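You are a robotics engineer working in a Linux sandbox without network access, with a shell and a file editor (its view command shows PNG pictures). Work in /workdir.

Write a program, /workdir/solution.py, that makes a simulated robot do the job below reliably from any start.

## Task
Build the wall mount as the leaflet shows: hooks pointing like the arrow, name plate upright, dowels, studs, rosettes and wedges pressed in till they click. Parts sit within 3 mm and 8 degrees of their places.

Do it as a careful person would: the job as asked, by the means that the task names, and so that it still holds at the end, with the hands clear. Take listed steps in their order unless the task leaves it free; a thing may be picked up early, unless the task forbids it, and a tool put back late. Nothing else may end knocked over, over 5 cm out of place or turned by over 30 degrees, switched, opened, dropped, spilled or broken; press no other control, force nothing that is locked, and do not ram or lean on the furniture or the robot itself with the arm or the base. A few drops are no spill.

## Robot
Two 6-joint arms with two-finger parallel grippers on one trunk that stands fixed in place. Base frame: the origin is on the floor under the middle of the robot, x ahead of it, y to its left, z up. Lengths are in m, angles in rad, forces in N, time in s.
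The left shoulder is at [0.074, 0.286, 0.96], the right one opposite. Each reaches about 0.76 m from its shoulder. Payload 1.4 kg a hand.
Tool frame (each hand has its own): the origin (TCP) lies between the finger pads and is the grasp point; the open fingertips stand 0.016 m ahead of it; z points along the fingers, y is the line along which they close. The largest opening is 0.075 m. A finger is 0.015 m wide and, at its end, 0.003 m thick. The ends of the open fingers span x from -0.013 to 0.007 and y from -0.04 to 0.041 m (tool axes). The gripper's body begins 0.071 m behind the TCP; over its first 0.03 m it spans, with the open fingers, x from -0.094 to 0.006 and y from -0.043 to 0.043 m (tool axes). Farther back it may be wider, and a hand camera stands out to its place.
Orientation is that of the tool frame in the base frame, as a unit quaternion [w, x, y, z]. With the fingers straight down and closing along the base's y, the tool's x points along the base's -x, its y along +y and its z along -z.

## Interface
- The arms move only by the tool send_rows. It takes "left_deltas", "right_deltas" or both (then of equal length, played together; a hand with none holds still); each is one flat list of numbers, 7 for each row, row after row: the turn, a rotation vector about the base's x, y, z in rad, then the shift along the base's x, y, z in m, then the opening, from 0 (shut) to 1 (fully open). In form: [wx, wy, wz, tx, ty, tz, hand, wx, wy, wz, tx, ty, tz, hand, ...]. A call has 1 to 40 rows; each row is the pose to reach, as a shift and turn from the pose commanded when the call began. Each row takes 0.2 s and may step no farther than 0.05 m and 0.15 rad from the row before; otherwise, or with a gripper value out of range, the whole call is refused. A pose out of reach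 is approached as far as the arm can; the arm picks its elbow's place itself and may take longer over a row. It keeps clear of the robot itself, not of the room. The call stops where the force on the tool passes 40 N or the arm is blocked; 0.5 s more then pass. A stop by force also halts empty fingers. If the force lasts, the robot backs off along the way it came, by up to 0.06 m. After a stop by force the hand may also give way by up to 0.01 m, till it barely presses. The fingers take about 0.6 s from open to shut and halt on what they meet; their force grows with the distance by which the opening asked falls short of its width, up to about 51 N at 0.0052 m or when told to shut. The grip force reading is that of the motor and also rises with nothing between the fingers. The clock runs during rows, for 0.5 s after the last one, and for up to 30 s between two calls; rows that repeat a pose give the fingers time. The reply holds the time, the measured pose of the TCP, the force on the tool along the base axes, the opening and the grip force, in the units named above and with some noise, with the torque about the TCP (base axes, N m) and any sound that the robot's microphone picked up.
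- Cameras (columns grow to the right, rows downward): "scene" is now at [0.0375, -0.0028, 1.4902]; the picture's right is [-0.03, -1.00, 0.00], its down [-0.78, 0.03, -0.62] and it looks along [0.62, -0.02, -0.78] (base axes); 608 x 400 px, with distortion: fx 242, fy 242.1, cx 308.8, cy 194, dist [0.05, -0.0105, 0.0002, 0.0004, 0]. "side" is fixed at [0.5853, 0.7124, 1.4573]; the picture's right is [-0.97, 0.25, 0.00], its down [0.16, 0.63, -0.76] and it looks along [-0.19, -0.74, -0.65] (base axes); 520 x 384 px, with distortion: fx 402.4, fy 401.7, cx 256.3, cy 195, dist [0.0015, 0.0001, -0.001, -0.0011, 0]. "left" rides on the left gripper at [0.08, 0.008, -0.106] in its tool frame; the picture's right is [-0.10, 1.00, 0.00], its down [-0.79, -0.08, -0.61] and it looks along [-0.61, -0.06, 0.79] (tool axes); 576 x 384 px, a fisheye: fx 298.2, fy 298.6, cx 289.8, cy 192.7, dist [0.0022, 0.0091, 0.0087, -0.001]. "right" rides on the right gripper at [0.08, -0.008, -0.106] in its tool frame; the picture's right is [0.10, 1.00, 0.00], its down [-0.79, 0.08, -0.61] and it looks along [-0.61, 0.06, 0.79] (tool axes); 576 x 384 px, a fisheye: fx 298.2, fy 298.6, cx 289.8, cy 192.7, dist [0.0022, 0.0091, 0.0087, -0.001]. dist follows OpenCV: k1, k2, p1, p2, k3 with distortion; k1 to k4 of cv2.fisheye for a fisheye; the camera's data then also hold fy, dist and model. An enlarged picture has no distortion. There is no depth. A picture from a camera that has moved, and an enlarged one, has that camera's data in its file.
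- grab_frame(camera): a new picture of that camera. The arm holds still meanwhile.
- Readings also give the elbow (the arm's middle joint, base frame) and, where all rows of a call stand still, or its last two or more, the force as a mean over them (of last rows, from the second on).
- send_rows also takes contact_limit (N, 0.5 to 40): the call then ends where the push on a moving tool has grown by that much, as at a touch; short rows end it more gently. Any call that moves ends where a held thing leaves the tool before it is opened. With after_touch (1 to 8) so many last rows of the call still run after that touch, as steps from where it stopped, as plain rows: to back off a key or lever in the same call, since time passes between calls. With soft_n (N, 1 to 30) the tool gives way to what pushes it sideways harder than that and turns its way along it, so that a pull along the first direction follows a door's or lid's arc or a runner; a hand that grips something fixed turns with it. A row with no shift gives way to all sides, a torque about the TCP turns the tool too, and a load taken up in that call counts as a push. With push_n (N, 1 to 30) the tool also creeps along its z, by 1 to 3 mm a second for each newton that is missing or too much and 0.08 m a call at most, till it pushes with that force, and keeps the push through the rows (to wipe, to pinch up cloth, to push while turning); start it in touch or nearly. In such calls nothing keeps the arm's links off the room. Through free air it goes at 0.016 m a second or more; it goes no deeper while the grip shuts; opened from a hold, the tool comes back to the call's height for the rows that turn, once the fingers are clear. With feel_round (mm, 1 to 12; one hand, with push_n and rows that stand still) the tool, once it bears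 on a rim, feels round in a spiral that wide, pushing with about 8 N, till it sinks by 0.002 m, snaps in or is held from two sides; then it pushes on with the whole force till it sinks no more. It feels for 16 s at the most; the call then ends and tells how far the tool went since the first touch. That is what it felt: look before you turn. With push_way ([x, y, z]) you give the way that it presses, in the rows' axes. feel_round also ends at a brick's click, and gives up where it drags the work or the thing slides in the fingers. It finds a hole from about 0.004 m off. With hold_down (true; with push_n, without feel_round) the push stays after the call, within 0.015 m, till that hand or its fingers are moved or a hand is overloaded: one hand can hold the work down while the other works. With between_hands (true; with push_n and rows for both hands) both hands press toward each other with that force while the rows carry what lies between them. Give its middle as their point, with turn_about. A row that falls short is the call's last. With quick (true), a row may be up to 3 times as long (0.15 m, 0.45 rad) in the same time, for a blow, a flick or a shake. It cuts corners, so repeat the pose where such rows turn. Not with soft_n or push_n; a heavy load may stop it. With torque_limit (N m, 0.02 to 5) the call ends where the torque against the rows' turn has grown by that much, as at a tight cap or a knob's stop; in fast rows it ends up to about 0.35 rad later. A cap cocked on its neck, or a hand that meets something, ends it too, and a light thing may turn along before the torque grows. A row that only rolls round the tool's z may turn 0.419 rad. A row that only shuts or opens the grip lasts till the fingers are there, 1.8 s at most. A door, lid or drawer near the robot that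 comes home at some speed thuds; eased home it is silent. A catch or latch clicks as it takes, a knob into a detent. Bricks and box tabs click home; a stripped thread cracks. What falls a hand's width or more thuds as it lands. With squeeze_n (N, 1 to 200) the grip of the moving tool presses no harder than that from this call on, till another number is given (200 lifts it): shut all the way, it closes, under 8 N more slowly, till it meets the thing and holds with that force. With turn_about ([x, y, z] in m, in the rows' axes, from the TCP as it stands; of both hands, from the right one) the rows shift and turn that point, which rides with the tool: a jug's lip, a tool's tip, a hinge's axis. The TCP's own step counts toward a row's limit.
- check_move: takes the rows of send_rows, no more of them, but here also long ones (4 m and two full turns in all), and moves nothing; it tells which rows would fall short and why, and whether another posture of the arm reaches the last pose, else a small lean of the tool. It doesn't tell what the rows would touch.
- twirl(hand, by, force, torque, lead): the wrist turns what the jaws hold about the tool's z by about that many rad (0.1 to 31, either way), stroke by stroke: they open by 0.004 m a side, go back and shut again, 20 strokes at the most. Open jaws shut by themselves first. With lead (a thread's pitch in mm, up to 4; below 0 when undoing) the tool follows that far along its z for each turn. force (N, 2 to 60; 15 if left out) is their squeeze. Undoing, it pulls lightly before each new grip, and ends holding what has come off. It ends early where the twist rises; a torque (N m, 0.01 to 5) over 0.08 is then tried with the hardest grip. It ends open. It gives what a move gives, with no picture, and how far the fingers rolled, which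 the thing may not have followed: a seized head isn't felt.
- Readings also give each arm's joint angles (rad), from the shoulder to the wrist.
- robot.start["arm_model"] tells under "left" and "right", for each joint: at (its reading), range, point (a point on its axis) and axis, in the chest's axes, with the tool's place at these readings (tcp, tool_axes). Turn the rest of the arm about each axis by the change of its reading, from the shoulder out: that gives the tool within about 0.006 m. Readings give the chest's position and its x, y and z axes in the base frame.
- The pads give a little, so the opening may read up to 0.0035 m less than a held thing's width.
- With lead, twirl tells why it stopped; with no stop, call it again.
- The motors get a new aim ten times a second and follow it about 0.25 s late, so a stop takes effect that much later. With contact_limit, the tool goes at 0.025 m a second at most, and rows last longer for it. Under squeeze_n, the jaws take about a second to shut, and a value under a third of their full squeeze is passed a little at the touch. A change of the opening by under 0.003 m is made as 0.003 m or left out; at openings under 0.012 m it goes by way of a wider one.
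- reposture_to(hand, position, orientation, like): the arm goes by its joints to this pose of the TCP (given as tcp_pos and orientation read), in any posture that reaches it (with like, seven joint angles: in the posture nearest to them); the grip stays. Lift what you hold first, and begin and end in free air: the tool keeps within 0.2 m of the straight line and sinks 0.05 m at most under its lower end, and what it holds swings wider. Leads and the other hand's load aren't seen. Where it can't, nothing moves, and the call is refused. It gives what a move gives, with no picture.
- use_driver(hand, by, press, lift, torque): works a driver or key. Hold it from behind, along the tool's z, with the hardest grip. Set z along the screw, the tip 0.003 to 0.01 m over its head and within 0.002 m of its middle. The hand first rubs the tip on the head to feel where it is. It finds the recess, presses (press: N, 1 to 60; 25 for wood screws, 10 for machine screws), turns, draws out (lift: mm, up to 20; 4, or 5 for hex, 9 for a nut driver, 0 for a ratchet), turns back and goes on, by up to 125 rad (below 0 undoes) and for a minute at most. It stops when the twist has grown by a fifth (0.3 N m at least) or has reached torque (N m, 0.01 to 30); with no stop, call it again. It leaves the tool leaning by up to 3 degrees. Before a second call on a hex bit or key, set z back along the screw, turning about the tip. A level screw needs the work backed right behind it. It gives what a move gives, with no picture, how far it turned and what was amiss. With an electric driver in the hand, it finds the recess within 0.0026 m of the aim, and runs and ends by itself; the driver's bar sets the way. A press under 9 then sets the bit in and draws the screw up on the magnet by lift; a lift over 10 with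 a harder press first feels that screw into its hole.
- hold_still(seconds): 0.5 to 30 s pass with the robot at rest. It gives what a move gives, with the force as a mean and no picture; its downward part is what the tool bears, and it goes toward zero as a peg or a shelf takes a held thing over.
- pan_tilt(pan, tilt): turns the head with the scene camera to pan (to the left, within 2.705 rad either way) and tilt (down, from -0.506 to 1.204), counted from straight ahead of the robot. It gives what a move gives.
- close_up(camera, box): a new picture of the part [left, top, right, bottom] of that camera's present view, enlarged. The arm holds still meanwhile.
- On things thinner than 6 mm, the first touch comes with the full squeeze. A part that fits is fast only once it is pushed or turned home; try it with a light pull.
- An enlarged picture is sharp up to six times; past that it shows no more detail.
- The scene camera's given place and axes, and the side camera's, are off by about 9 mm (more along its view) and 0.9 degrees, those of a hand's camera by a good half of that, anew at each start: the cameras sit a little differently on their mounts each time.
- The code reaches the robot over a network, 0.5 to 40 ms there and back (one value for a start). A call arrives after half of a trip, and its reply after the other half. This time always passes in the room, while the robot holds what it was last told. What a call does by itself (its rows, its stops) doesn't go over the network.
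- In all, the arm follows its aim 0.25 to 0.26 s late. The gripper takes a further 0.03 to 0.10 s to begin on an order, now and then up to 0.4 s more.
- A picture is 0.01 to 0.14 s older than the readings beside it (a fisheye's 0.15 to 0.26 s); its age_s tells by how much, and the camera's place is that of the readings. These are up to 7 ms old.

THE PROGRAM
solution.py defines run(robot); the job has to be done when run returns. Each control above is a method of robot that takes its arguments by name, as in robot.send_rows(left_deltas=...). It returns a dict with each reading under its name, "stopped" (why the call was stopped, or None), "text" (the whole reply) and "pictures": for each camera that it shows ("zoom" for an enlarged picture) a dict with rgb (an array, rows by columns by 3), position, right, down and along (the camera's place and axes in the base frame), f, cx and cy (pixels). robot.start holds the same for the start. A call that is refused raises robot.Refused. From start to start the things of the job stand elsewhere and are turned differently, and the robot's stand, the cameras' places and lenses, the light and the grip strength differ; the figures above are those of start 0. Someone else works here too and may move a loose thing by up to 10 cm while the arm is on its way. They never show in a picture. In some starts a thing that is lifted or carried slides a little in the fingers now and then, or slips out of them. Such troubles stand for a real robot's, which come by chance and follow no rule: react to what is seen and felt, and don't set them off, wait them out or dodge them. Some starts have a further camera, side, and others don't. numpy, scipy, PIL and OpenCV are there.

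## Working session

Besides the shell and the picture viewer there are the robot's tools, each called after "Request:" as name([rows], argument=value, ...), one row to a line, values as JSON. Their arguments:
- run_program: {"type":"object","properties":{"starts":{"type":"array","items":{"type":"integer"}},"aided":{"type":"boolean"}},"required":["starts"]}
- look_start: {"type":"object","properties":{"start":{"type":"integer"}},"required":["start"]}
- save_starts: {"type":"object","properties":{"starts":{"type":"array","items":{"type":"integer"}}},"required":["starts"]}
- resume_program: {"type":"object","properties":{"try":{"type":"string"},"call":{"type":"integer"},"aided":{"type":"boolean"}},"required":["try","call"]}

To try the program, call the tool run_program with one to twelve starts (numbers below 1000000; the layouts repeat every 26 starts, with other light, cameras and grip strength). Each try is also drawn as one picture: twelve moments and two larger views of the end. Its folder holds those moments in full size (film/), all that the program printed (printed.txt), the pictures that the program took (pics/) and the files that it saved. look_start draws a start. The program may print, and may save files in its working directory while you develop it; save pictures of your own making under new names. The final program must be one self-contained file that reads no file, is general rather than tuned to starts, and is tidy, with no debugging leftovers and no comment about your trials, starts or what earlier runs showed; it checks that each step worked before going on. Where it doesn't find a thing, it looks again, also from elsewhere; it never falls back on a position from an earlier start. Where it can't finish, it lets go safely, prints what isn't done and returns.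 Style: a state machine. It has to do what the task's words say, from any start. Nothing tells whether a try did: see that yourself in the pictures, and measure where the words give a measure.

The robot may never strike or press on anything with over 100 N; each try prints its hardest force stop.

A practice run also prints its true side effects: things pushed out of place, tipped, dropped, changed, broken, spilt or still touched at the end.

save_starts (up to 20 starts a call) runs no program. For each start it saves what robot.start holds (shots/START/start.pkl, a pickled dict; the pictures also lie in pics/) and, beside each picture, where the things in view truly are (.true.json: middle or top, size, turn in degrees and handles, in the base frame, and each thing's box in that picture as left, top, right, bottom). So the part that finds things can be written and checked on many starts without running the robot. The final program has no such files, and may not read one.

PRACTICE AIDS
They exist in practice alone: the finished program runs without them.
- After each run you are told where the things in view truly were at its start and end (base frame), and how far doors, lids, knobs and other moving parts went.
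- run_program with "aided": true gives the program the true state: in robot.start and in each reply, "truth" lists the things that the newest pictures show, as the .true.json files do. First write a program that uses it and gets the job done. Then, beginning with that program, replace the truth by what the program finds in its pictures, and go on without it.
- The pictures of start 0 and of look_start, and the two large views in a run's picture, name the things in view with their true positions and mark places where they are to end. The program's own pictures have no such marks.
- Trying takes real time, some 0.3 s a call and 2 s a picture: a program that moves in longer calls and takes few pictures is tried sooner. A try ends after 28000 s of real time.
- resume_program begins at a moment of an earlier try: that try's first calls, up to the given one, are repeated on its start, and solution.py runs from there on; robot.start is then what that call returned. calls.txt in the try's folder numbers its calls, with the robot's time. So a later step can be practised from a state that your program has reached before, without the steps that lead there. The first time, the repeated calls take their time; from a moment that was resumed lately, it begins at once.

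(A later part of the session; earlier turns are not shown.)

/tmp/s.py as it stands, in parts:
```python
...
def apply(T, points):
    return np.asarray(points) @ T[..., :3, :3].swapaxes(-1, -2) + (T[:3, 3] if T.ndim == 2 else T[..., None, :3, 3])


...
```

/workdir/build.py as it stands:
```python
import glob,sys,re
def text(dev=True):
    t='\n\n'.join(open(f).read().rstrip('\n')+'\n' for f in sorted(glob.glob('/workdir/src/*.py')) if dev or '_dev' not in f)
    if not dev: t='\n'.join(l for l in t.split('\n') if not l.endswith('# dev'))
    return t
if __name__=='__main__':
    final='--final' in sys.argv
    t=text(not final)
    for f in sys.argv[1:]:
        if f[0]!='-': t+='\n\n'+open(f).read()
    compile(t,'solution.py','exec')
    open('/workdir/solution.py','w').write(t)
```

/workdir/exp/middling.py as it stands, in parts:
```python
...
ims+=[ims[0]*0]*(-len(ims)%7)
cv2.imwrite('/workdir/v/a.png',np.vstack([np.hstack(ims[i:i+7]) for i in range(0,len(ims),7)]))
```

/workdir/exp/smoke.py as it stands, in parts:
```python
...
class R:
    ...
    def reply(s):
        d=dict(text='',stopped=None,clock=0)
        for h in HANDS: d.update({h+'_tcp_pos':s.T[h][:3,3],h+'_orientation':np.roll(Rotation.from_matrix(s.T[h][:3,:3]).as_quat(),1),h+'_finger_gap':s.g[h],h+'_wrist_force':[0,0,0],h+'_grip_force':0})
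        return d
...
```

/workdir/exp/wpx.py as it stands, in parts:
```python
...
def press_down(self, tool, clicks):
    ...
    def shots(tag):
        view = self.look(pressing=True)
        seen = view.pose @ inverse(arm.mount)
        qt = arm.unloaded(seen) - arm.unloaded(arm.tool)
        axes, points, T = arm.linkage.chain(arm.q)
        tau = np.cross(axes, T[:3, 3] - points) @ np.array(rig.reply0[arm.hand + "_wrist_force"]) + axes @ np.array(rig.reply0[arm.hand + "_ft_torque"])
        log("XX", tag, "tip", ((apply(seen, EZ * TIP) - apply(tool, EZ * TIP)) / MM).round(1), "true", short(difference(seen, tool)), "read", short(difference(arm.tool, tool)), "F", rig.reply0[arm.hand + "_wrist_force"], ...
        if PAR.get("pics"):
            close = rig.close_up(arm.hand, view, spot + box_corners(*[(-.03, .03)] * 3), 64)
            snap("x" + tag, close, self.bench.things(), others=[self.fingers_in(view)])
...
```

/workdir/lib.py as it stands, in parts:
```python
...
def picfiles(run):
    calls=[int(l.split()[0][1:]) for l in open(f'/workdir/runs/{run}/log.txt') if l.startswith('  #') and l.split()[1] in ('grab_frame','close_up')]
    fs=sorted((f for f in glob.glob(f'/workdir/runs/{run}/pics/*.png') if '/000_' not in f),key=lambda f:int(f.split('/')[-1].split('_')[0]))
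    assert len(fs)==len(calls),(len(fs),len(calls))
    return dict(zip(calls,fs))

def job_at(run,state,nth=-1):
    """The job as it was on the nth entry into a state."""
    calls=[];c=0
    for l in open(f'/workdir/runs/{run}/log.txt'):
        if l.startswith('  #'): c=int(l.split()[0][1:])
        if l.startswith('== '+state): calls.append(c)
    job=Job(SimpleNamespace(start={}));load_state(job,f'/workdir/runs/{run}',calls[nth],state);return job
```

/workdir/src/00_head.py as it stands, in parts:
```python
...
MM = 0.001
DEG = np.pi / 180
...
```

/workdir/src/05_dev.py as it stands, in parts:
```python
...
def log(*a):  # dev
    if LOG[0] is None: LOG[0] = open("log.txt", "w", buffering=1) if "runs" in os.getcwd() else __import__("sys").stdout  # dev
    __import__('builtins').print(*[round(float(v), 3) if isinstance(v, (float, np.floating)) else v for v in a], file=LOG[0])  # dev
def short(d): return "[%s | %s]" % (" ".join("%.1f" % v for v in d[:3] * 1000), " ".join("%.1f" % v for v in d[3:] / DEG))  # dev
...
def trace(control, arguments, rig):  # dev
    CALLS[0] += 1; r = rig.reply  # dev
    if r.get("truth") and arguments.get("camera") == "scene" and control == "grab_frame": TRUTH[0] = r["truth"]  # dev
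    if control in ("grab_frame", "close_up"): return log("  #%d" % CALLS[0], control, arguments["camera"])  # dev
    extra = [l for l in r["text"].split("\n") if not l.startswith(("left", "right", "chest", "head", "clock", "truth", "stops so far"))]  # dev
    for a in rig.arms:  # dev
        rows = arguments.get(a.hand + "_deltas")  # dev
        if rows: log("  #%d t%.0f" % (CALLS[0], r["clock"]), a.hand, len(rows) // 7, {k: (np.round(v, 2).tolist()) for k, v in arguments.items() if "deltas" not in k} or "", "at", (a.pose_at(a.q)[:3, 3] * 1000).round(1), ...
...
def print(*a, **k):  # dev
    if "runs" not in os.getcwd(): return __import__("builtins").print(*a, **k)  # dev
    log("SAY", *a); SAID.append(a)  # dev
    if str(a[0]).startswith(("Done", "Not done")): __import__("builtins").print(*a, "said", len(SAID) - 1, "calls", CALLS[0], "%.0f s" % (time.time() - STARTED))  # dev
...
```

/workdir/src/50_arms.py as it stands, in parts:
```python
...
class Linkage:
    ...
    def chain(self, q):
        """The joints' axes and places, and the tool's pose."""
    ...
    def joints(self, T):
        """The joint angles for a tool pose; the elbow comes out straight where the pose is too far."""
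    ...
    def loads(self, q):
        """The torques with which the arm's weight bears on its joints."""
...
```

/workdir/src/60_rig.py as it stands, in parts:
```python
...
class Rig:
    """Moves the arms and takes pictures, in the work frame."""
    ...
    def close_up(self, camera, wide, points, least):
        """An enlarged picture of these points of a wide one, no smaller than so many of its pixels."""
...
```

View /workdir/runs/033_start25/film/05_593s.png

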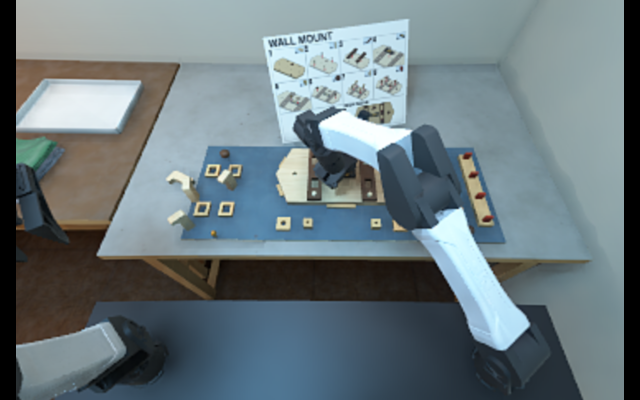

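```bash
cd /workdir; cat > exp/wide.py <<'E'
import cv2,numpy as np,glob,sys
run=sys.argv[1]
calls=[l.split() for l in open(f'/workdir/runs/{run}/calls.txt')]
fs=[f for f in glob.glob(f'/workdir/runs/{run}/pics/*.png') if not f.split('/')[-1].startswith('000')]
fs.sort(key=lambda f:int(f.split('/')[-1].split('_')[0]))
pc=[int(c[0]) for c in calls if c[-1] in('grab_frame','close_up')]
ims=[]
for c in sys.argv[2:]:
    f=fs[pc.index(int(c))];print(c,f)
    im=cv2.imread(f);M=np.zeros((420,640,3),'u1');k=min(640/im.shape[1],420/im.shape[0]);im=cv2.resize(im,None,fx=k,fy=k);M[:im.shape[0],:im.shape[1]]=im[:420,:640]
    cv2.putText(M,c,(3,14),0,.5,(0,0,255),1);ims.append(M)
ims+=[ims[0]*0]*(len(ims)%2)
cv2.imwrite('/workdir/v/a.png',np.vstack([np.hstack(ims[k:k+2]) for k in range(0,len(ims),2)]))
E
python3 exp/wide.py 033_start25 272 276 279 287
```

```text
272 /workdir/runs/033_start25/pics/305_right.png
276 /workdir/runs/033_start25/pics/310_right.png
279 /workdir/runs/033_start25/pics/313_right.png
287 /workdir/runs/033_start25/pics/321_right.png
```

View /workdir/v/a.png

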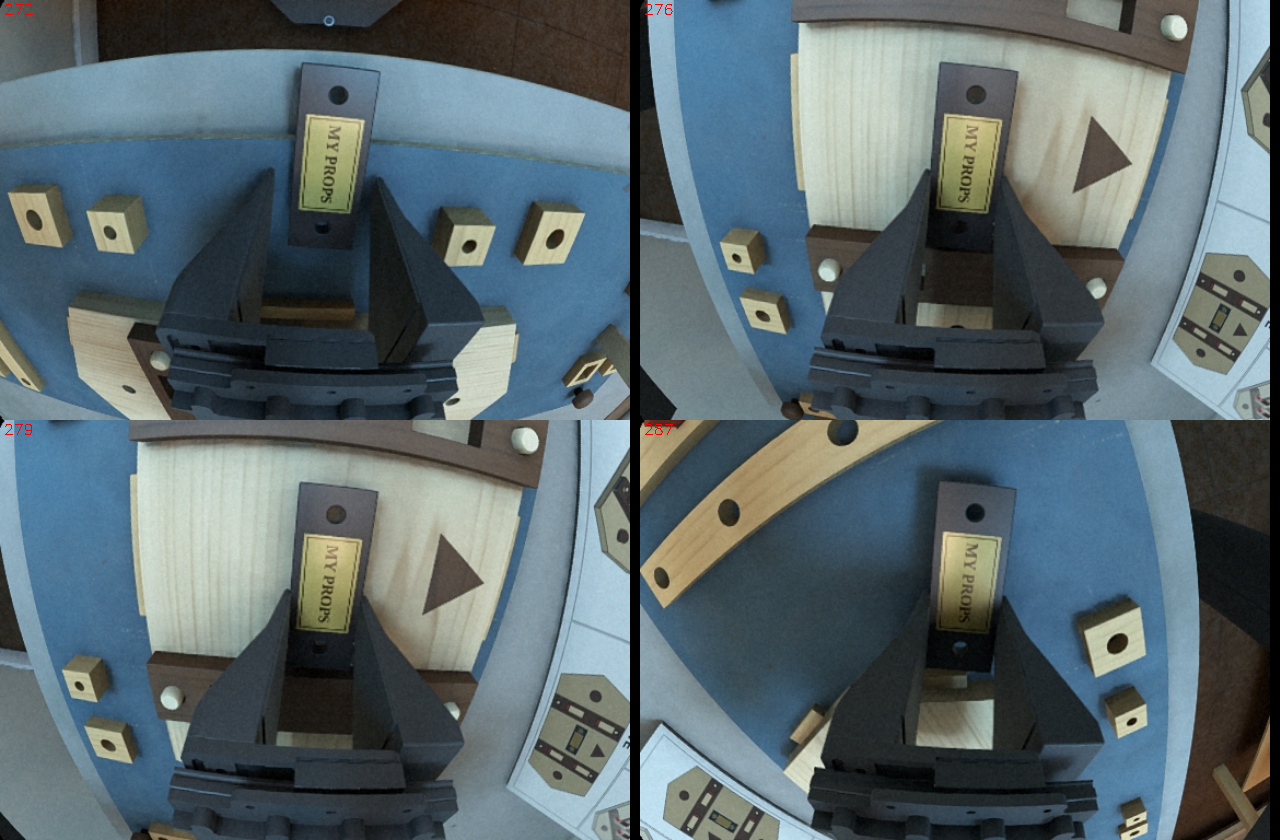

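```bash
cd /workdir; grep -n "tray at" runs/033_start25/log.txt | cut -c1-100 | head -40; sed -n 495,690p runs/033_start25/log.txt | grep -v "lag \[" | cut -c1-200 | head -150; cat src/05_dev.py
```

```text
16:tray at [-0.0 -0.0 0.0 | -0.0 0.0 0.0] 0.825
206:tray at [0.0 -0.0 0.0 | -0.0 0.0 0.0] 0.819
284:tray at [-0.1 -0.0 0.0 | -0.0 0.0 0.0] 0.786
413:tray at [-0.1 0.0 0.0 | -0.0 0.0 0.0] 0.783
494:tray at [0.0 0.0 0.0 | -0.0 0.0 0.0] 0.796
603:tray at [0.0 0.0 0.0 | -0.0 0.0 0.0] 0.783
686:tray at [0.0 0.0 0.0 | -0.0 0.0 0.0] 0.769
831:tray at [-1.6 -0.9 0.0 | 0.0 0.0 -0.1] 0.774
906:tray at [0.0 0.0 -0.0 | 0.0 0.0 0.0] 0.765
989:tray at [0.1 0.0 -0.0 | 0.0 0.0 0.0] 0.751
1091:tray at [0.1 0.0 -0.0 | 0.0 0.0 0.0] 0.754
1221:tray at [0.1 0.0 -0.0 | 0.0 0.0 0.0] 0.749
1299:tray at [0.1 0.0 -0.0 | 0.0 0.0 0.0] 0.744
1409:tray at [0.1 0.0 -0.0 | 0.0 0.0 0.0] 0.744
1496:tray at [0.1 0.0 -0.0 | 0.0 0.0 0.0] 0.748
1610:tray at [0.1 0.0 -0.0 | 0.0 0.0 0.0] 0.755
1695:tray at [0.1 0.0 -0.0 | 0.0 0.0 0.0] 0.759
1773:tray at [0.1 0.0 -0.0 | 0.0 0.0 0.0] 0.755
1870:tray at [0.1 0.0 -0.0 | 0.0 0.0 0.0] 0.757
1941:tray at [0.1 0.0 -0.0 | 0.0 -0.0 0.0] 0.755
2033:tray at [0.0 0.0 -0.0 | 0.0 0.0 -0.0] 0.75
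2128:tray at [0.0 0.0 -0.0 | 0.0 0.0 -0.0] 0.753
2231:tray at [0.1 0.0 -0.0 | 0.0 0.0 -0.0] 0.755
== PLAN None 650 s, cpu 74, 453 MB
route batten 1.106 [(0, [0.0, 75.0, 19.0], 1.0)]
plan left 1.106 width 40.0 ('+20/-0', 7.0, array([-20.1, 245. ,   0.3])) ('+20/-0', 7.0, array([ 0., 75., 19.])) grip [-21.624   0.     20.891]
== APPROACH batten 652 s, cpu 76, 453 MB
  #202 t327 left 21  at [-48.3 247.2  94.2] F [-1.2, 0.4, 0.2] gap 54.6/0
  #203 grab_frame left
look left False 405 0.828 [0.8 -1.5 -0.0 | -0.0 -0.0 -0.1]
refit batten [0.1 0.1 -0.2 | 0.6 0.1 0.1] 0.709 at [-20.  245.    0.1]
  #204 t331 left 8 {'contact_limit': 20} at [-50.  245.3  45. ] F [-1.1, 0.6, 0.2] gap 54.6/0
  #205 grab_frame left
look left False 321 0.821 [0.6 1.6 -0.1 | -0.0 -0.0 0.3]
refit batten [-8.4 4.9 -0.1 | -0.1 0.6 0.0] 0.121 at [-28.5 250.   -0. ]
SAY The batten is not where it was taken to be.
confirm stud [-193.923  328.076   15.002] None False
confirm hook [-169.601  409.611   35.057] None False
confirm hook [-69.96  411.999  35.019] None False
confirm plate [-190.931   19.153    4.527] None False
confirm rosette [ 75.443 354.338  13.054] None False
confirm hook [-16.824 469.107  -1.454] None False
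confirm batten [ -20.119 -245.001    7.242] None False
confirm rosette [-175.115 -325.256   13.057] None False
confirm stud [-109.818 -339.449   15.001] None False
confirm wedge [-144.929 -378.272   18.   ] None False
confirm wedge [ -74.857 -378.285   18.   ] None False
confirm wedge [  -4.815 -378.318   18.   ] None False
confirm wedge [  65.269 -378.279   18.   ] None False
    batten [0.6, 0.15, -0.16, -0.4]
found batten 0.598 [-77.3 259.8   7.2] [-0.  0.  1.] -0.015
== PLAN batten 676 s, cpu 87, 453 MB
route batten 1.061 [(1, [0.0, -75.0, 19.0], 1.0)]
plan right 1.061 width 40.0 ('+15/0', 7.0, array([ -20.1, -245. ,    0.2])) ('+15/-0', 7.0, array([  0., -75.,  19.])) grip [-14.854   0.     19.98 ]
== APPROACH batten 676 s, cpu 87, 453 MB
  #206 t345 left 22  at [-333.   470.6  286.6] F [-0.3, 0.3, 1.3] gap 54.6/0
  #207 t350 right 20  at [ -43.2 -245.4   92.5] F [-1.6, -0.6, -0.5] gap 53.7/0
  #208 grab_frame right
look right False 512 0.869 [0.1 1.1 -0.3 | 0.0 -0.2 0.2]
refit batten [0.3 -0.1 -0.6 | -0.7 -0.1 -0.2] 0.782 at [ -19.8 -245.1   -0.4]
  #209 t354 right 8 {'contact_limit': 20} at [ -41.1 -245.3   43.7] F [0.3, 0.0, -0.1] gap 53.7/0
  #210 grab_frame right
look right False 415 0.836 [0.3 -1.2 0.3 | -0.0 0.0 -0.2]
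refit batten [0.2 0.1 -0.2 | 0.3 -0.1 -0.0] 0.806 at [ -19.6 -245.1   -0.6]
== GRASP batten 695 s, cpu 88, 453 MB
  #211 t357 right 10 {'contact_limit': 15} at [ -35.8 -245.5   21.4] F [-1.3, -1.0, 0.1] gap 53.7/0
  #212 grab_frame right
look right False 355 0.83 [-0.2 0.3 -0.2 | 0.0 0.1 0.0]
miss [-1.1 -0.5 2.0 | 0.2 0.0 0.2]
  #213 t360 right 10 {'contact_limit': 15} at [ -34.4 -244.4   20.3] F [0.1, 0.1, 0.5] gap 53.7/0
  #214 grab_frame right
look right False 352 0.811 [-0.1 -0.5 0.0 | -0.0 -0.1 -0.1]
miss [0.3 0.1 0.9 | 0.2 -0.0 0.2]
  #215 t361 right 2  at [ -34.4 -244.1   20.2] F [0.6, -0.3, 2.7] gap 38.9/51
== CARRY batten 704 s, cpu 89, 453 MB
  #216 t365 right 15  at [-17.4 -75.1  75.9] F [-1.5, -0.9, -0.3] gap 38.9/51
== ALIGN batten 709 s, cpu 89, 453 MB
  #217 grab_frame right
look right False 438 0.893 [-0.8 -0.3 -0.1 | 0.2 -0.1 0.2]
held [0.8 -0.1 0.8 | 0.6 1.1 -0.2] 0.787 0.989 moved at [ -4.2 -75.4  53.9] axis [1.2 0.4]
miss [-4.2 -0.4 10.9 | -0.4 1.2 0.4]
  #218 t368 right 11 {'contact_limit': 12} at [-15.5 -74.8  66.4] F [-0.8, 1.0, -0.3] gap 38.9/51
  #219 grab_frame right
look right False 407 0.882 [0.1 0.5 -0.0 | -0.1 -0.1 -0.0]
held [-0.1 0.1 0.2 | -0.1 -0.1 0.0] 0.772 0.989 still at [ -1.6 -74.5  44.5] axis [ 0.1 -0.2]
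miss [-1.6 0.5 1.5 | 0.2 0.1 -0.1]
  #220 t372 right 11 {'contact_limit': 12} at [-13.  -75.2  63.2] F [-3.3, -0.9, -0.3] gap 38.9/50
  #221 grab_frame right
look right False 393 0.884 [-0.2 -0.6 0.2 | 0.0 0.1 0.0]
held [-0.0 0.0 0.1 | -0.0 -0.0 0.0] 0.783 0.989 still at [  0.7 -75.4  41.6] axis [ 0.1 -0.1]
miss [0.7 -0.4 -1.4 | 0.1 0.1 -0.1]
== ENTER batten 722 s, cpu 90, 453 MB
  #222 t376 right 18 {'contact_limit': 12} at [-13.8 -75.   41.1] F [-0.5, 1.1, -0.8] gap 38.9/50
  #223 grab_frame right
look right False 359 0.869 [0.6 -0.5 0.4 | -0.0 -0.0 -0.1]
held [0.1 -0.0 -0.1 | -0.3 0.1 0.0] 0.732 0.893 moved at [  0.5 -75.7  19.9] axis [ 0.2 -0.4]
== PUSH batten 730 s, cpu 90, 453 MB
  #224 t378 right 7 {'contact_limit': 16} at [-13.8 -74.4  40.6] F [-0.9, -1.7, -1.2] gap 38.9/50
  #225 grab_frame right
look right False 359 0.873 [0.7 -1.1 0.1 | 0.0 0.0 -0.2]
held [0.0 -0.0 -0.0 | 0.1 0.0 -0.1] 0.738 0.891 still at [  0.5 -75.9  19.1] axis [0.1 0.1]
== RELEASE batten 734 s, cpu 91, 453 MB
  #226 t381 right 7  at [-19.8 -74.   62.1] F [1.9, 0.3, 0.4] gap 54.1/0
== CHECK batten 737 s, cpu 91, 453 MB
  #227 grab_frame right
look right False 402 0.867 [1.2 -1.8 -0.4 | -0.0 0.1 -0.3]
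refit batten [-0.2 0.1 0.1 | 0.1 0.0 -0.1] 0.732 at [  0.4 -75.8  19.2]
off by [0.4 -0.8 0.2 | -0.1 0.1 -0.0]
placed batten [0.4 -0.8 0.2 | -0.1 0.1 -0.0] home True
== SURVEY batten 739 s, cpu 91, 453 MB
  #228 t386 right 24  at [-347.4 -395.1  296.1] F [0.9, -0.6, 0.6] gap 54.1/0
  #229 close_up scene
  #230 close_up scene
  #231 close_up scene
  #232 close_up scene
  #233 grab_frame scene
tray at [0.0 0.0 0.0 | -0.0 0.0 0.0] 0.783
== PLAN None 750 s, cpu 95, 453 MB
route batten 1.106 [(0, [0.0, 75.0, 19.0], 1.0)]
plan left 1.106 width 40.0 ('+20/-0', 7.0, array([-77.3, 259.8,   0.2])) ('+20/-0', 7.0, array([ 0., 75., 19.])) grip [-21.624   0.     20.891]
== APPROACH batten 751 s, cpu 95, 453 MB
  #234 t394 left 19  at [-105.3  256.5   95.8] F [-0.9, 0.8, -0.3] gap 54.6/0
  #235 grab_frame left
look left False 623 0.859 [0.1 -1.1 -0.0 | 0.0 -0.1 -0.1]
refit batten [-0.0 0.1 -0.1 | 0.3 -0.0 -0.1] 0.706 at [-77.4 259.9   0.1]
  #236 t398 left 8 {'contact_limit': 20} at [-106.4  260.2   44.5] F [-0.3, -0.9, 0.6] gap 54.6/0
  #237 grab_frame left
look left False 466 0.837 [-0.2 -0.2 0.1 | -0.0 0.1 -0.1]
refit batten [0.1 -0.2 -0.0 | -0.4 0.1 -0.0] 0.694 at [-77.3 259.7   0.1]
== GRASP batten 762 s, cpu 96, 453 MB
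  #238 t402 left 10 {'contact_limit': 15} at [-99.  262.5  22. ] F [-1.6, 0.7, 1.6] gap 54.6/0
  #239 grab_frame left
look left False 381 0.81 [-0.0 0.0 -0.3 | -0.0 0.0 0.1]
miss [-0.2 1.7 0.8 | -0.0 0.2 0.3]
  #240 t405 left 10 {'contact_limit': 15} at [-99.2 259.8  21.8] F [0.6, 0.7, 0.9] gap 54.6/0
  #241 grab_frame left
look left False 381 0.788 [0.2 1.1 -0.1 | 0.0 -0.1 0.0]
miss [-0.1 0.2 0.7 | -0.1 -0.1 0.2]
  #242 t406 left 2  at [-98.5 259.5  21.8] F [-0.7, 0.1, 1.7] gap 38.9/51
== CARRY batten 777 s, cpu 97, 453 MB
  #243 t410 left 16  at [-22.2  75.8  75.7] F [0.1, 0.8, 0.0] gap 38.9/51
== ALIGN batten 784 s, cpu 97, 453 MB
  #244 grab_frame left
look left False 361 0.848 [-0.5 -0.7 0.1 | 0.0 -0.2 -0.3]
held [-0.1 -0.1 0.3 | 0.1 -0.1 0.1] 0.723 0.989 moved at [-1.5 74.8 54. ] axis [0.  0.1]
miss [-1.5 -0.2 11.0 | -0.1 0.0 -0.5]
  #245 t413 left 11 {'contact_limit': 12} at [-21.8  76.7  63.6] F [-0.3, -0.8, -0.6] gap 38.9/50
  #246 grab_frame left
look left False 339 0.848 [-0.2 0.0 0.0 | -0.1 0.1 -0.0]
held [-0.0 -0.0 0.0 | 0.1 -0.0 -0.0] 0.742 0.989 still at [-1.3 76.1 41.8] axis [0.3 0.1]
miss [-1.3 1.1 -1.2 | -0.1 0.3 0.1]
  #247 t417 left 12 {'contact_limit': 12} at [-22.4  75.9  64.3] F [0.7, -0.2, -0.7] gap 38.9/51
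  #248 grab_frame left
look left False 340 0.846 [0.1 -0.3 -0.3 | -0.0 0.1 -0.0]
held [0.0 -0.0 -0.0 | -0.0 -0.0 -0.0] 0.74 0.989 still at [-1.8 75.1 42.2] axis [0.3 0.1]
miss [-1.8 0.1 -0.8 | -0.1 0.3 0.0]
  #249 t420 left 11 {'contact_limit': 12} at [-20.3  75.5  66.1] F [1.0, -0.1, 0.0] gap 38.9/51
  #250 grab_frame left
look left False 331 0.857 [-0.0 0.2 0.0 | 0.1 -0.0 0.0]
held [-0.0 -0.0 0.0 | 0.1 -0.0 -0.0] 0.751 0.989 still at [ 0.5 75.  44.1] axis [0.1 0.1]
miss [0.5 -0.0 1.1 | -0.1 0.1 0.1]
== ENTER batten 812 s, cpu 99, 453 MB
  #251 t425 left 20 {'contact_limit': 12} at [-20.3  75.6  40.6] F [-2.5, 1.7, 0.8] gap 38.9/51
  #252 grab_frame left
look left False 300 0.832 [0.2 0.2 0.7 | -0.1 -0.0 0.0]
held [0.0 0.0 -0.1 | -0.1 0.0 0.0] 0.797 0.885 still at [ 0.6 75.3 19.4] axis [0.2 0. ]
== PUSH batten 834 s, cpu 99, 453 MB
  #253 t427 left 7 {'contact_limit': 16} at [-20.4  75.4  40.5] F [0.7, -0.8, 1.4] gap 38.9/51
  #254 grab_frame left
look left False 298 0.83 [0.2 0.3 0.3 | -0.1 -0.0 0.0]
held [0.0 0.0 -0.0 | -0.1 0.1 0.0] 0.803 0.882 still at [ 0.6 75.1 18.9] axis [-0.   0.1]
== RELEASE batten 846 s, cpu 100, 453 MB
  #255 t430 left 7  at [-28.9  75.6  60.7] F [1.3, -0.6, -0.4] gap 54.1/0
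import pickle, time, os  # dev
np.set_printoptions(precision=3, suppress=True, linewidth=220)  # dev
LOG = [None]  # dev
def log(*a):  # dev
    if LOG[0] is None: LOG[0] = open("log.txt", "w", buffering=1) if "runs" in os.getcwd() else __import__("sys").stdout  # dev
    __import__('builtins').print(*[round(float(v), 3) if isinstance(v, (float, np.floating)) else v for v in a], file=LOG[0])  # dev
def short(d): return "[%s | %s]" % (" ".join("%.1f" % v for v in d[:3] * 1000), " ".join("%.1f" % v for v in d[3:] / DEG))  # dev
CALLS = [0]; TRUTH = [None]; FAULTS = np.random.default_rng(); DROP = [False]  # dev
FAKE = [os.path.exists("/workdir/fake.txt") and "runs" in os.getcwd() and os.getcwd().split("start")[-1] in open("/workdir/fake.txt").read().split()]  # dev
def inject(rig, arm, poses):  # dev
    """Practice only: lets the part fall somewhere along a carry, as a slip would."""  # dev
    wanted, DROP[0] = DROP[0], False  # dev
    if not wanted or not os.path.exists("/workdir/inject.txt") or FAULTS.random() > eval(open("/workdir/inject.txt").read())[wanted]: return False  # dev
    k = min(int(FAULTS.uniform(0.3, 0.95) * len(poses)), len(poses) - 3, 37); log("INJECT at row", k, "of", len(poses))  # dev
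    steps = difference(np.array(poses[:k + 2]), arm.commanded)  # dev
    rig.call("send_rows", **{arm.hand + "_deltas": np.c_[steps[:, 3:], steps[:, :3], np.r_[np.zeros(k), [min(1, arm.gap / FULL_GAP + .15)] * 2]].ravel().tolist()})  # dev
    arm.commanded = arm.read; rig.set_gap(arm, 0); BEFORE["dropped"] = True; return True  # dev
def trace(control, arguments, rig):  # dev
    CALLS[0] += 1; r = rig.reply  # dev
    if r.get("truth") and arguments.get("camera") == "scene" and control == "grab_frame": TRUTH[0] = r["truth"]  # dev
    if control in ("grab_frame", "close_up"): return log("  #%d" % CALLS[0], control, arguments["camera"])  # dev
    extra = [l for l in r["text"].split("\n") if not l.startswith(("left", "right", "chest", "head", "clock", "truth", "stops so far"))]  # dev
    for a in rig.arms:  # dev
        rows = arguments.get(a.hand + "_deltas")  # dev
        if rows: log("  #%d t%.0f" % (CALLS[0], r["clock"]), a.hand, len(rows) // 7, {k: (np.round(v, 2).tolist()) for k, v in arguments.items() if "deltas" not in k} or "", "at", (a.pose_at(a.q)[:3, 3] * 1000).round(1), "F", r[a.hand + "_wrist_force"], "gap %.1f/%.0f" % (a.gap * 1000, r[a.hand + "_grip_force"]), *[e[:150] for e in extra[:2]])  # dev
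STARTED = time.time()  # dev
SAID = []  # dev
def print(*a, **k):  # dev
    if "runs" not in os.getcwd(): return __import__("builtins").print(*a, **k)  # dev
    log("SAY", *a); SAID.append(a)  # dev
    if str(a[0]).startswith(("Done", "Not done")): __import__("builtins").print(*a, "said", len(SAID) - 1, "calls", CALLS[0], "%.0f s" % (time.time() - STARTED))  # dev
BEFORE = {}  # dev
def give_up(job, kind):  # dev
    limit = float(open("/workdir/limit.txt").read()) if os.path.exists("/workdir/limit.txt") else 99  # dev
    if job.setbacks - BEFORE.setdefault(kind, job.setbacks) < limit: return False  # dev
    log("GIVE UP", kind.name); STAGES[:] = [s for s in STAGES if s[0].kind is not kind and kind not in [g.kind for g in s[0].guides]]; return True  # dev
def try_shove(job):  # dev
    part = job.transfer.part  # dev
    if not os.path.exists("/workdir/shove.txt") or not BEFORE.pop("dropped", None) or not part.seen_closely and FAULTS.random() > float(open("/workdir/shove.txt").read()): return False  # dev
    job.part = part; return True  # dev
def lean(T): return "%+.0f/%.0f" % (np.arccos(-T[2, 2]) / DEG * np.sign(-T[2, 0] + 1e-9), np.arctan2(-T[0, 1], T[1, 1]) / DEG)  # dev
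def snap(tag, view, items, scale=None, others=()):  # dev
    if "runs" not in os.getcwd(): return  # dev
    os.makedirs("dbg", exist_ok=True)  # dev
    scale = scale or (2 if view.fisheye else 1)  # dev
    im = cv2.resize(view.rgb, None, fx=scale, fy=scale, interpolation=cv2.INTER_CUBIC)  # dev
    for s, T in items:  # dev
        for u in view.project(outline(view, s, T, others).points):  # dev
            cv2.circle(im, (int((u[0] + .5) * scale * 16 - 8), int((u[1] + .5) * scale * 16 - 8)), 16, (0, 255, 0), -1, cv2.LINE_AA, 4)  # dev
    cv2.imwrite("dbg/%04d_%s.jpg" % (CALLS[0], tag), im[:, :, ::-1], [cv2.IMWRITE_JPEG_QUALITY, 85])  # dev
    if tag != "stock":  # dev
        names = {id(k.shape): k.name for k in KINDS} | {id(TRAY): "tray", id(LEAFLET): "leaflet"}  # dev
        named = lambda L: [(names.get(id(s)) or round(float(np.abs(s.corners[:, 1]).min() * 2000)), T) for s, T in L]  # dev
        with open("fits.pkl", "ab") as f: pickle.dump(dict(call=CALLS[0], tag=tag, shot=view.shot, pose=view.pose, items=named(items), others=named(others)), f)  # dev
class Keeper(pickle.Pickler):  # dev
    def persistent_id(self, o):  # dev
        if isinstance(o, Kind): return ("kind", KINDS.index(o))  # dev
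        if isinstance(o, Place): return ("place", PLACES.index(o))  # dev
        if isinstance(o, Arm): return ("arm", HANDS.index(o.hand))  # dev
        if isinstance(o, Part): return ("part", id(o), KINDS.index(o.kind), o.pose, o.place and PLACES.index(o.place), o.home, o.seen_closely, o.doubtful)  # dev
def checkpoint(job, state):  # dev
    if "runs" not in os.getcwd() or job.bench is None: return  # dev
    b = job.bench; tr = job.transfer and tuple(job.transfer._replace(source=tuple(job.transfer.source), target=tuple(job.transfer.target)))  # dev
    d = dict(state=state.name, call=CALLS[0], parts=b.parts, failures=b.failures, doubts=b.doubts, truth=TRUTH[0], leaflet=b.leaflet[0][1], head=job.rig.head.pose, shot=job.rig.head.picture, clicked=job.rig.clicked,  # dev
             arms=[{k: v for k, v in a.__dict__.items() if k != "linkage"} for a in job.rig.arms], arm=job.arm, part=job.part, transfer=tr, target=job.target and tuple(job.target), held=job.held, tries=dict(job.tries), setbacks=job.setbacks)  # dev
    with open("states.pkl", "ab") as f: Keeper(f).dump(d)  # dev
def load_state(job, folder, call, state=None):  # dev
    made = {}  # dev
    class Loader(pickle.Unpickler):  # dev
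        def persistent_load(self, p):  # dev
            if p[0] == "part":  # dev
                part = made.setdefault(p[1], Part(KINDS[p[2]], p[3])); part.pose, part.place, part.home, part.seen_closely = p[3], None if p[4] is None else PLACES[p[4]], p[5], p[6]; part.doubtful = len(p) > 7 and p[7]  # dev
                return part  # dev
            return {"kind": KINDS, "place": PLACES, "arm": job.rig.arms}[p[0]][p[1]]  # dev
    with open(folder + "/states.pkl", "rb") as f:  # dev
        while True:  # dev
            made.clear(); d = Loader(f).load()  # dev
            if d["call"] == call and state in (None, d["state"]): break  # dev
    for a, k in zip(job.rig.arms, d["arms"]):  # dev
        a.__dict__.update(k)  # dev
        if len(a.errors) == 15: a.errors = Arm.USUAL.copy(); q = a.q; a.q, T = a.sightings.pop(); a.learn(a.base @ T); a.learn(a.base @ T); a.q = q  # dev
    job.rig.head = View({**d["shot"], "rgb": np.zeros((400, 608, 3), np.uint8)}); job.rig.head.pose = d["head"]; job.rig.clicked = d["clicked"]  # dev
    job.bench = Bench(job.rig.arms, d["leaflet"]); job.bench.parts, job.bench.failures, job.bench.doubts, TRUTH[0] = d["parts"], d["failures"], d.get("doubts", []), d.get("truth")  # dev
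    t = d["transfer"]; job.transfer = t and Transfer(*t[:4], Station(*t[4]), Station(*t[5]), *t[6:])  # dev
    job.arm, job.part, job.target, job.held, job.tries, job.setbacks = d["arm"], d["part"], d["target"] and Station(*d["target"]), d["held"], Counter(d.get("tries", {})), d.get("setbacks", 0)  # dev
    CALLS[0] = call  # dev
    return State[d["state"]]  # dev
def resumed(job, state):  # dev
    if not os.path.exists("/workdir/resume.txt"): return state  # dev
    folder, call, *name = open("/workdir/resume.txt").read().split(); os.remove("/workdir/resume.txt")  # dev
    return load_state(job, "/workdir/runs/" + folder, int(call), *name)  # dev
def inspect(job):  # dev
    if job.held is not None or job.bench is None or os.path.exists("/workdir/noinspect.txt"): return  # dev
    for arm in job.rig.arms:  # dev
        view = job.look_from(arm, (-0.02, 0.06, 0.15), 0, 10)  # dev
        for part in job.bench.parts:  # dev
            if part.place and part.middle[1] * arm.side > -0.01 and job.shows(view, part):  # dev
                s, T = fit_at_rest(part, job.rig.look_closely(arm, view, part), job.hiding(view, part), [view]); log("   final", part.kind.name, short(difference(T, part.place.pose)), s)  # dev
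```

```bash
cd /workdir; cat lib.py | head -60; cat > exp/t25.py <<'E'
from lib import *
for st,n in (('ALIGN',6),('RECOVER',0),('RECOVER',1),('ALIGN',7)):
    try:
        j=job_at('033_start25',st,n)
    except Exception as e: print(e); continue
    a=j.rig.arms[1]
    print(st,n,j.part.kind.name,'q',a.q,'cmd',a.linkage.joints(a.commanded),'err',a.errors[:12]/DEG,'off',short(a.offset))
    ax,pts,tool=a.linkage.chain(a.q); print(apply(a.base,pts)/MM, a.tool[:3,3]/MM, a.linkage.loads(a.q))
    print('left',j.rig.arms[0].tool[:3,3]/MM)
E
timeout 300 ./py exp/t25.py
```

```text
import glob as _g
for _f in sorted(_g.glob('/workdir/src/*.py')): exec(compile(open(_f).read(),_f,'exec'))
import pickle,json,glob,time,sys
np.set_printoptions(precision=4,suppress=True,linewidth=200)
def loadpic(f):
    p=json.load(open(f[:-4]+'.json')); p={k:(np.array(v) if isinstance(v,list) else v) for k,v in p.items()}
    p['rgb']=cv2.imread(f)[:,:,::-1].copy(); return p
def overlay(view,items,scale=2,others=(),gamma=0.8):
    im=cv2.resize((255*(view.rgb/255.)**gamma).astype('u1'),None,fx=scale,fy=scale,interpolation=cv2.INTER_CUBIC)
    for k,(s,T) in enumerate(items):
        o=outline(view,s,T,[x for j,x in enumerate(items) if j!=k]+list(others))
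        for u in view.project(o.points):
            cv2.circle(im,(int((u[0]+.5)*scale*16-8),int((u[1]+.5)*scale*16-8)),12,(255,0,0) if k==0 else (0,255,0),-1,cv2.LINE_AA,4)
    return im
def show(ims,out='v/a.png',cols=2):
    h=max(i.shape[0] for i in ims);w=max(i.shape[1] for i in ims);M=np.zeros((h*((len(ims)+cols-1)//cols),w*cols,3),'u1')
    for k,i in enumerate(ims): M[(k//cols)*h:(k//cols)*h+i.shape[0],(k%cols)*w:(k%cols)*w+i.shape[1]]=i if i.ndim==3 else i[...,None]
    cv2.imwrite('/workdir/'+out,M[:,:,::-1])
def kept(run):
    L=pickle.load(open(f'/workdir/runs/{run}/keep.pkl','rb'))
    for k in L:
        v=View.__new__(View);v.__dict__.update(k['state']);v.blurs={};k['view']=v
    return L
def asview(d):
    v=View.__new__(View);v.__dict__.update(d);v.blurs={};v.faint=.15;return v
def mosaics():
    return {s:{**d,'m':asview(d['m']),'wide':asview(d['wide'])} for s,d in pickle.load(open('/workdir/v/mos.pkl','rb')).items()}
def shape_named(n):
    return gripper_shape(n) if isinstance(n,int) else TRAY if n=='tray' else LEAFLET if n=='leaflet' else next(k for k in KINDS if k.name==n).shape
def fits(run,tag=None,kind=None):
    L=[]
    with open(f'/workdir/runs/{run}/fits.pkl','rb') as f:
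        while True:
            try: d=pickle.load(f)
            except EOFError: break
            if tag in (None,d['tag']) and kind in (None,d['items'][0][0]): L.append(SimpleNamespace(run=run,name=d['items'][0][0],T=d['items'][0][1],**d))
    return L
def opened(d):
    f=[picfiles(d.run)[d.shot]]
    d.view=View(loadpic(f[0]));d.view.pose=d.pose;d.shape=shape_named(d.name);d.hid=[(shape_named(n),T) for n,T in d.others];d.tool=d.others[0][1];d.file=f[0]
    return d
@functools.lru_cache(None)
def picfiles(run):
    calls=[int(l.split()[0][1:]) for l in open(f'/workdir/runs/{run}/log.txt') if l.startswith('  #') and l.split()[1] in ('grab_frame','close_up')]
    fs=sorted((f for f in glob.glob(f'/workdir/runs/{run}/pics/*.png') if '/000_' not in f),key=lambda f:int(f.split('/')[-1].split('_')[0]))
    assert len(fs)==len(calls),(len(fs),len(calls))
    return dict(zip(calls,fs))

def job_at(run,state,nth=-1):
    """The job as it was on the nth entry into a state."""
    calls=[];c=0
    for l in open(f'/workdir/runs/{run}/log.txt'):
        if l.startswith('  #'): c=int(l.split()[0][1:])
        if l.startswith('== '+state): calls.append(c)
    job=Job(SimpleNamespace(start={}));load_state(job,f'/workdir/runs/{run}',calls[nth],state);return job
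ALIGN 6 batten q [0.3416 1.0285 0.8888 1.0721 1.6389 0.3304] cmd [0.3408 1.0404 0.8706 1.0748 1.6417 0.3326] err [-0.3589  1.1562 -0.2121 -5.5881 -0.0386  0.1434  0.      0.0314  0.062   0.1343  0.8339  0.    ] off [0.0 0.0 0.0 | 0.0 0.0 0.0]
[[-476.8257 -258.2531  176.6452]
 [-458.0362 -251.4006  176.6452]
 [-245.6056 -173.9275  312.9065]
 [  -9.9694  -87.9913  286.1569]
 [   0.5751  -84.1457  213.0131]
 [   0.5751  -84.1457  213.0131]] [-17.3932 -75.13    75.8789] [ 0.     12.5535  5.3516  0.1898 -0.0306  0.    ]
left [-332.9903  470.3762  286.5358]
RECOVER 0 plate q [0.3147 1.4126 0.3177 1.4556 1.3686 1.8881] cmd [0.3147 1.4126 0.3177 1.4556 1.3686 1.8881] err [-0.4007  1.189  -0.2681 -5.6419 -0.0365  0.0869 -0.      0.0245  0.0769  0.2837  0.8786 -0.    ] off [-4.0 -3.6 12.0 | 0.8 -2.3 -0.2]
[[-476.8257 -258.2531  176.6452]
 [-457.8582 -251.9101  176.6452]
 [-210.6126 -169.2283  218.2308]
 [  27.8288  -89.4907  238.5433]
 [  24.7194  -90.5306  164.616 ]
 [  24.7194  -90.5306  164.616 ]] [  1.5935 -11.7682  55.6025] [ 0.     13.4226  5.1192 -0.0551  0.0913 -0.    ]
left [-334.7327  470.1238  285.0727]
RECOVER 1 plate q [-0.1584  0.668   1.644   0.855   1.3251  1.4092] cmd [-0.1584  0.668   1.644   0.855   1.3251  1.4092] err [-0.4007  1.189  -0.2681 -5.6419 -0.0365  0.0869 -0.      0.0245  0.0769  0.2837  0.8786 -0.    ] off [0.0 0.0 0.0 | 0.0 0.0 0.0]
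[[-476.8257 -258.2531  176.6452]
 [-457.0513 -261.249   176.6452]
 [-295.3613 -285.746   383.8943]
 [ -76.6223 -318.8863  262.7333]
 [ -78.4823 -318.6045  188.7572]
 [ -78.4823 -318.6045  188.7572]] [ -80.3505 -233.0468   74.5741] [ 0.      9.7301  4.5215 -0.0315  0.1106 -0.    ]
left [-334.8281  470.1196  285.0721]
ALIGN 7 batten q [-0.7479 -0.334   1.8428  1.3921  1.5139 -0.2398] cmd [-0.7465 -0.3331  1.8448  1.3871  1.5104 -0.2391] err [-0.356   1.1638 -0.2471 -5.5718 -0.0481  0.1423  0.      0.0312  0.0623  0.1402  0.8273 -0.    ] off [0.0 0.0 0.0 | 0.0 0.0 0.0]
[[-476.8257 -258.2531  176.6452]
 [-462.054  -271.7364  176.6452]
 [-525.9843 -213.382   426.0518]
 [-348.1265 -375.7273  501.1226]
 [-335.0993 -387.6183  429.2554]
 [-335.0993 -387.6183  429.2554]] [-347.5857 -394.8866  295.9524] [0.     2.4974 5.2542 0.2984 0.0251 0.    ]
left [-22.236   75.7963  75.6952]
```

```bash
cd /workdir; cat > exp/peek.py <<'E'
_send=Rig.send
_N=[0]
def send(self,arm,poses,opening=None,**o):
    r=_send(self,arm,poses,opening,**o)
    _N[0]+=1
    log("PEEK",_N[0],self.reply["text"][:900].replace("\n"," ; "))
    for cam,box in (("side",(150,60,420,300)),("scene",(220,80,450,260))):
        try: cv2.imwrite("peek_%d_%s.png"%(_N[0],cam),self.robot.close_up(camera=cam,box=list(box))["pictures"]["zoom"]["rgb"][:,:,::-1])
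        except Exception as e: log("no",e)
    if _N[0]>=6: raise SystemExit
    return r
Rig.send=send
_run=run
def run(robot):
    try: _run(robot)
    except SystemExit: pass
E
python3 build.py exp/peek.py; echo '033_start25 275 ALIGN' > resume.txt
```

```text
(no output)
```

Request:
resume_program(try="033_start25", call=275)

```text
start 25: the program ran to its end; ended at 481 s after 22 calls; force stops 1, the hardest at 54 N; side effects: wm hook1 on the floor; wm plate is still touched; picture: runs/034_start25/film.png
truly, at the start (base frame, m): walnut batten middle [0.518, 0.193, 0.758], turned -90.0 degrees; pine hook middle [0.521, 0.417, 0.749], turned 123.0 degrees; pine hook middle [0.368, 0.358, 0.786], turned 45.0 degrees; walnut batten middle [0.518, -0.297, 0.758], turned -90.0 degrees; pine hook middle [0.468, 0.36, 0.786], turned -78.0 degrees; pine hook middle [0.494, 0.265, 0.786], turned 65.0 degrees; name plate middle [0.347, -0.033, 0.755], turned -3.0 degrees; maple dowel middle [0.339, -0.101, 0.768], turned -160.0 degrees; maple dowel middle [0.525, -0.461, 0.768], turned 39.0 degrees; maple dowel middle [0.362, -0.333, 0.768], turned -74.0 degrees; maple dowel middle [0.671, -0.385, 0.757], turned -3.0 degrees; red wedge middle [0.393, -0.43, 0.769], turned -90.0 degrees; red wedge middle [0.463, -0.43, 0.769], turned -90.0 degrees; red wedge middle [0.533, -0.43, 0.769], turned -90.0 degrees; red wedge middle [0.603, -0.43, 0.769], turned -90.0 degrees; brass stud middle [0.344, 0.276, 0.766], turned -57.0 degrees
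truly, at the end (base frame, m): walnut batten middle [0.478, -0.108, 0.777], turned -89.0 degrees; pine hook middle [0.521, 0.417, 0.749], turned 123.0 degrees; pine hook middle [0.197, 0.288, 0.009], turned 25.0 degrees; walnut batten middle [0.48, -0.258, 0.777], turned -89.0 degrees; pine hook middle [0.409, 0.231, 0.786], turned -77.0 degrees; pine hook middle [0.421, 0.093, 0.76], turned -11.0 degrees; name plate middle [0.372, -0.245, 0.793], turned -89.0 degrees; maple dowel middle [0.556, -0.107, 0.774], turned -54.0 degrees; maple dowel middle [0.559, -0.257, 0.775], turned 12.0 degrees; maple dowel middle [0.401, -0.259, 0.775], turned -42.0 degrees; maple dowel middle [0.398, -0.109, 0.774], turned 13.0 degrees; red wedge middle [0.336, -0.562, 0.769], turned -90.0 degrees; red wedge middle [0.406, -0.561, 0.769], turned -90.0 degrees; red wedge middle [0.476, -0.56, 0.769], turned -89.0 degrees; red wedge middle [0.546, -0.56, 0.769], turned -90.0 degrees; brass stud middle [0.307, 0.163, 0.757], turned 23.0 degrees
```

```bash
cd /workdir; cut -c1-420 runs/034_start25/log.txt; ls runs/034_start25; python3 - <<'E'
import cv2,numpy as np,glob
ims=[]
for k in range(1,7):
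    for c in('side',):
        im=cv2.imread(f'/workdir/runs/034_start25/peek_{k}_{c}.png')
        if im is None: im=cv2.imread(f'/workdir/runs/034_start25/peek_{k}_scene.png')
        ims.append(cv2.resize(im,(520,460)))
cv2.imwrite('/workdir/v/a.png',np.vstack([np.hstack(ims[:3]),np.hstack(ims[3:])]))
E
```

```text
== ALIGN plate 350 s, cpu 2, 147 MB
  #276 grab_frame right
look right False 353 0.57 [-3.5 -0.1 5.2 | 0.1 -0.4 -0.1]
  #277 close_up right
held [-0.6 0.3 -0.1 | -0.5 -0.3 0.1] 0.774 0.988 moved at [-6.4 -1.8 37.7] axis [-0.9  0.5]
miss [-6.4 -1.8 17.5 | -0.5 -0.9 -0.1]
  #278 t467 right 12 {'contact_limit': 12} at [  8.3 -12.6  39.4] F [4.0, -0.8, 6.6] gap 30.9/51
     lag [-4.9 -0.6 -4.7 | -0.4 1.3 0.1]
PEEK 1 clock: 467.2 ; left_tcp_pos: [0.2006, 0.4291, 1.0395] ; left_orientation: [0.122, -0.247, 0.961, 0.031] ; left_wrist_force: [-0.1, 0.0, 0.6] ; left_mean force: [-0.05, 0.09, -0.09] ; left_ft_torque: [0.01, -0.04, 0.01] ; left_finger_gap: 0.0541 ; left_grip_force: 0.0 ; left_joint angles: [-0.742, -0.337, 0.0, 1.85, 1.384, 1.511, -0.23] ; left_elbow: [0.01, 0.2551, 1.2091] ; right_tcp_pos: [0.5489, -0.0678, 0.7
  #279 grab_frame right
look right False 358 0.42 [-2.6 -0.3 1.5 | 0.2 0.6 -0.4]
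look right True 343 0.836 [-10.4 -6.8 -6.0 | -0.0 0.8 -0.1]
  #280 close_up right
held [-0.1 0.1 0.1 | -0.2 0.4 -0.1] 0.782 0.988 still at [ 5.4  0.6 25.3] axis [-1.6 -0.8]
miss [5.4 0.6 5.1 | 0.8 -1.6 0.0]
  #281 t471 right 11 {'contact_limit': 12} at [  7.9 -12.9  44.2] F [-3.7, -1.3, 1.3] gap 30.9/51 stopped in row 10 (right hand): the force on the tool changed by as much as was asked; the commanded pose now lies on the row's line, as far along as 
     lag [-8.5 -0.5 -12.8 | -1.2 2.6 0.2]
PEEK 2 clock: 470.6 ; left_tcp_pos: [0.2006, 0.4292, 1.0395] ; left_orientation: [0.122, -0.247, 0.961, 0.032] ; left_wrist_force: [0.2, 0.4, 0.4] ; left_ft_torque: [0.02, -0.01, -0.01] ; left_finger_gap: 0.0541 ; left_grip_force: 0.2 ; left_joint angles: [-0.74, -0.337, 0.0, 1.85, 1.382, 1.513, -0.23] ; left_elbow: [0.01, 0.2551, 1.2091] ; right_tcp_pos: [0.5485, -0.0682, 0.7933] ; right_orientation: [-0.094, 0.705,
  #282 t474 right 11 {'contact_limit': 12} at [  9.6 -10.2  41.4] F [3.8, 0.6, 3.9] gap 30.9/51 stopped in row 11 (right hand): the force on the tool changed by as much as was asked; the commanded pose now lies on the row's line, as far along as 
     lag [-10.2 -3.2 -10.0 | -1.4 2.6 0.2]
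PEEK 3 clock: 473.6 ; left_tcp_pos: [0.2006, 0.4292, 1.0395] ; left_orientation: [0.122, -0.247, 0.961, 0.031] ; left_wrist_force: [1.0, 0.6, -0.1] ; left_mean force: [0.42, -0.43, 0.28] ; left_ft_torque: [0.03, -0.01, 0.01] ; left_finger_gap: 0.0541 ; left_grip_force: 0.1 ; left_joint angles: [-0.74, -0.337, 0.0, 1.85, 1.382, 1.513, -0.23] ; left_elbow: [0.01, 0.2551, 1.2091] ; right_tcp_pos: [0.5502, -0.0655, 0.790
SAY align: the hand or the plate met something on the way down
== RECOVER plate 376 s, cpu 3, 183 MB
  #283 t475 right 2  at [  9.6 -10.2  41.3] F [2.7, 1.2, 2.7] gap 30.9/51
     lag [0.0 0.0 0.0 | 0.2 -0.0 -0.0]
PEEK 4 clock: 474.6 ; left_tcp_pos: [0.2006, 0.4292, 1.0395] ; left_orientation: [0.122, -0.247, 0.961, 0.031] ; left_wrist_force: [-0.2, 0.7, -0.4] ; left_mean force: [-0.15, 0.08, 0.09] ; left_ft_torque: [-0.01, 0.03, 0.0] ; left_finger_gap: 0.0541 ; left_grip_force: 0.2 ; left_joint angles: [-0.74, -0.337, 0.0, 1.85, 1.382, 1.513, -0.23] ; left_elbow: [0.01, 0.2551, 1.2091] ; right_tcp_pos: [0.5502, -0.0655, 0.790
release at [-104. -228.    0.] -10/-90 False
== CARRY plate 379 s, cpu 4, 194 MB
  #284 t479 right 17  at [ -75.6 -218.5   83. ] F [-0.8, 0.9, 1.6] gap 31.1/51 heard: thud stopped in row 16 (right hand): the force on the tool passed its limit at 54 N (the readings are from after the stop); the commanded pose is now the m
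     lag [-30.3 -22.3 -47.0 | -9.3 8.9 0.3]
PEEK 5 clock: 479.2 ; left_tcp_pos: [0.2006, 0.4292, 1.0395] ; left_orientation: [0.122, -0.247, 0.961, 0.031] ; left_wrist_force: [-0.8, 0.3, -0.1] ; left_ft_torque: [-0.04, -0.02, -0.01] ; left_finger_gap: 0.0541 ; left_grip_force: 0.0 ; left_joint angles: [-0.742, -0.337, 0.0, 1.85, 1.382, 1.513, -0.23] ; left_elbow: [0.01, 0.2551, 1.2091] ; right_tcp_pos: [0.4659, -0.2659, 0.8301] ; right_orientation: [-0.111, 0.
SAY carry: the right hand did not get through: stopped in row 16 (right hand): the force on the tool passed its limit at 54 N (the readings are from after the stop); the commanded pose is now the measured one
== RECOVER plate 393 s, cpu 4, 194 MB
  #285 t481 right 2  at [-116.8 -217.5   74.1] F [-6.1, 0.0, -0.7] gap 31.1/51 stopped in row 2 (right hand): the arm was blocked (hand on something outside); the commanded pose is now the measured one
     lag [41.6 -1.0 5.0 | 1.1 -10.5 -0.9]
PEEK 6 clock: 480.8 ; left_tcp_pos: [0.2006, 0.4292, 1.0395] ; left_orientation: [0.122, -0.247, 0.961, 0.031] ; left_wrist_force: [0.2, 0.0, 0.6] ; left_mean force: [0.18, 0.1, 0.08] ; left_ft_torque: [0.02, 0.0, 0.02] ; left_finger_gap: 0.0541 ; left_grip_force: 0.1 ; left_joint angles: [-0.74, -0.337, 0.0, 1.85, 1.382, 1.513, -0.23] ; left_elbow: [0.01, 0.2551, 1.2091] ; right_tcp_pos: [0.4243, -0.2649, 0.8251] ; 
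calls.txt
dbg
film
film.png
fits.pkl
log.txt
peek_1_scene.png
peek_1_side.png
peek_2_scene.png
peek_2_side.png
peek_3_scene.png
peek_3_side.png
peek_4_scene.png
peek_4_side.png
peek_5_scene.png
peek_5_side.png
peek_6_scene.png
peek_6_side.png
pics
printed.txt
solution.py
states.pkl
```

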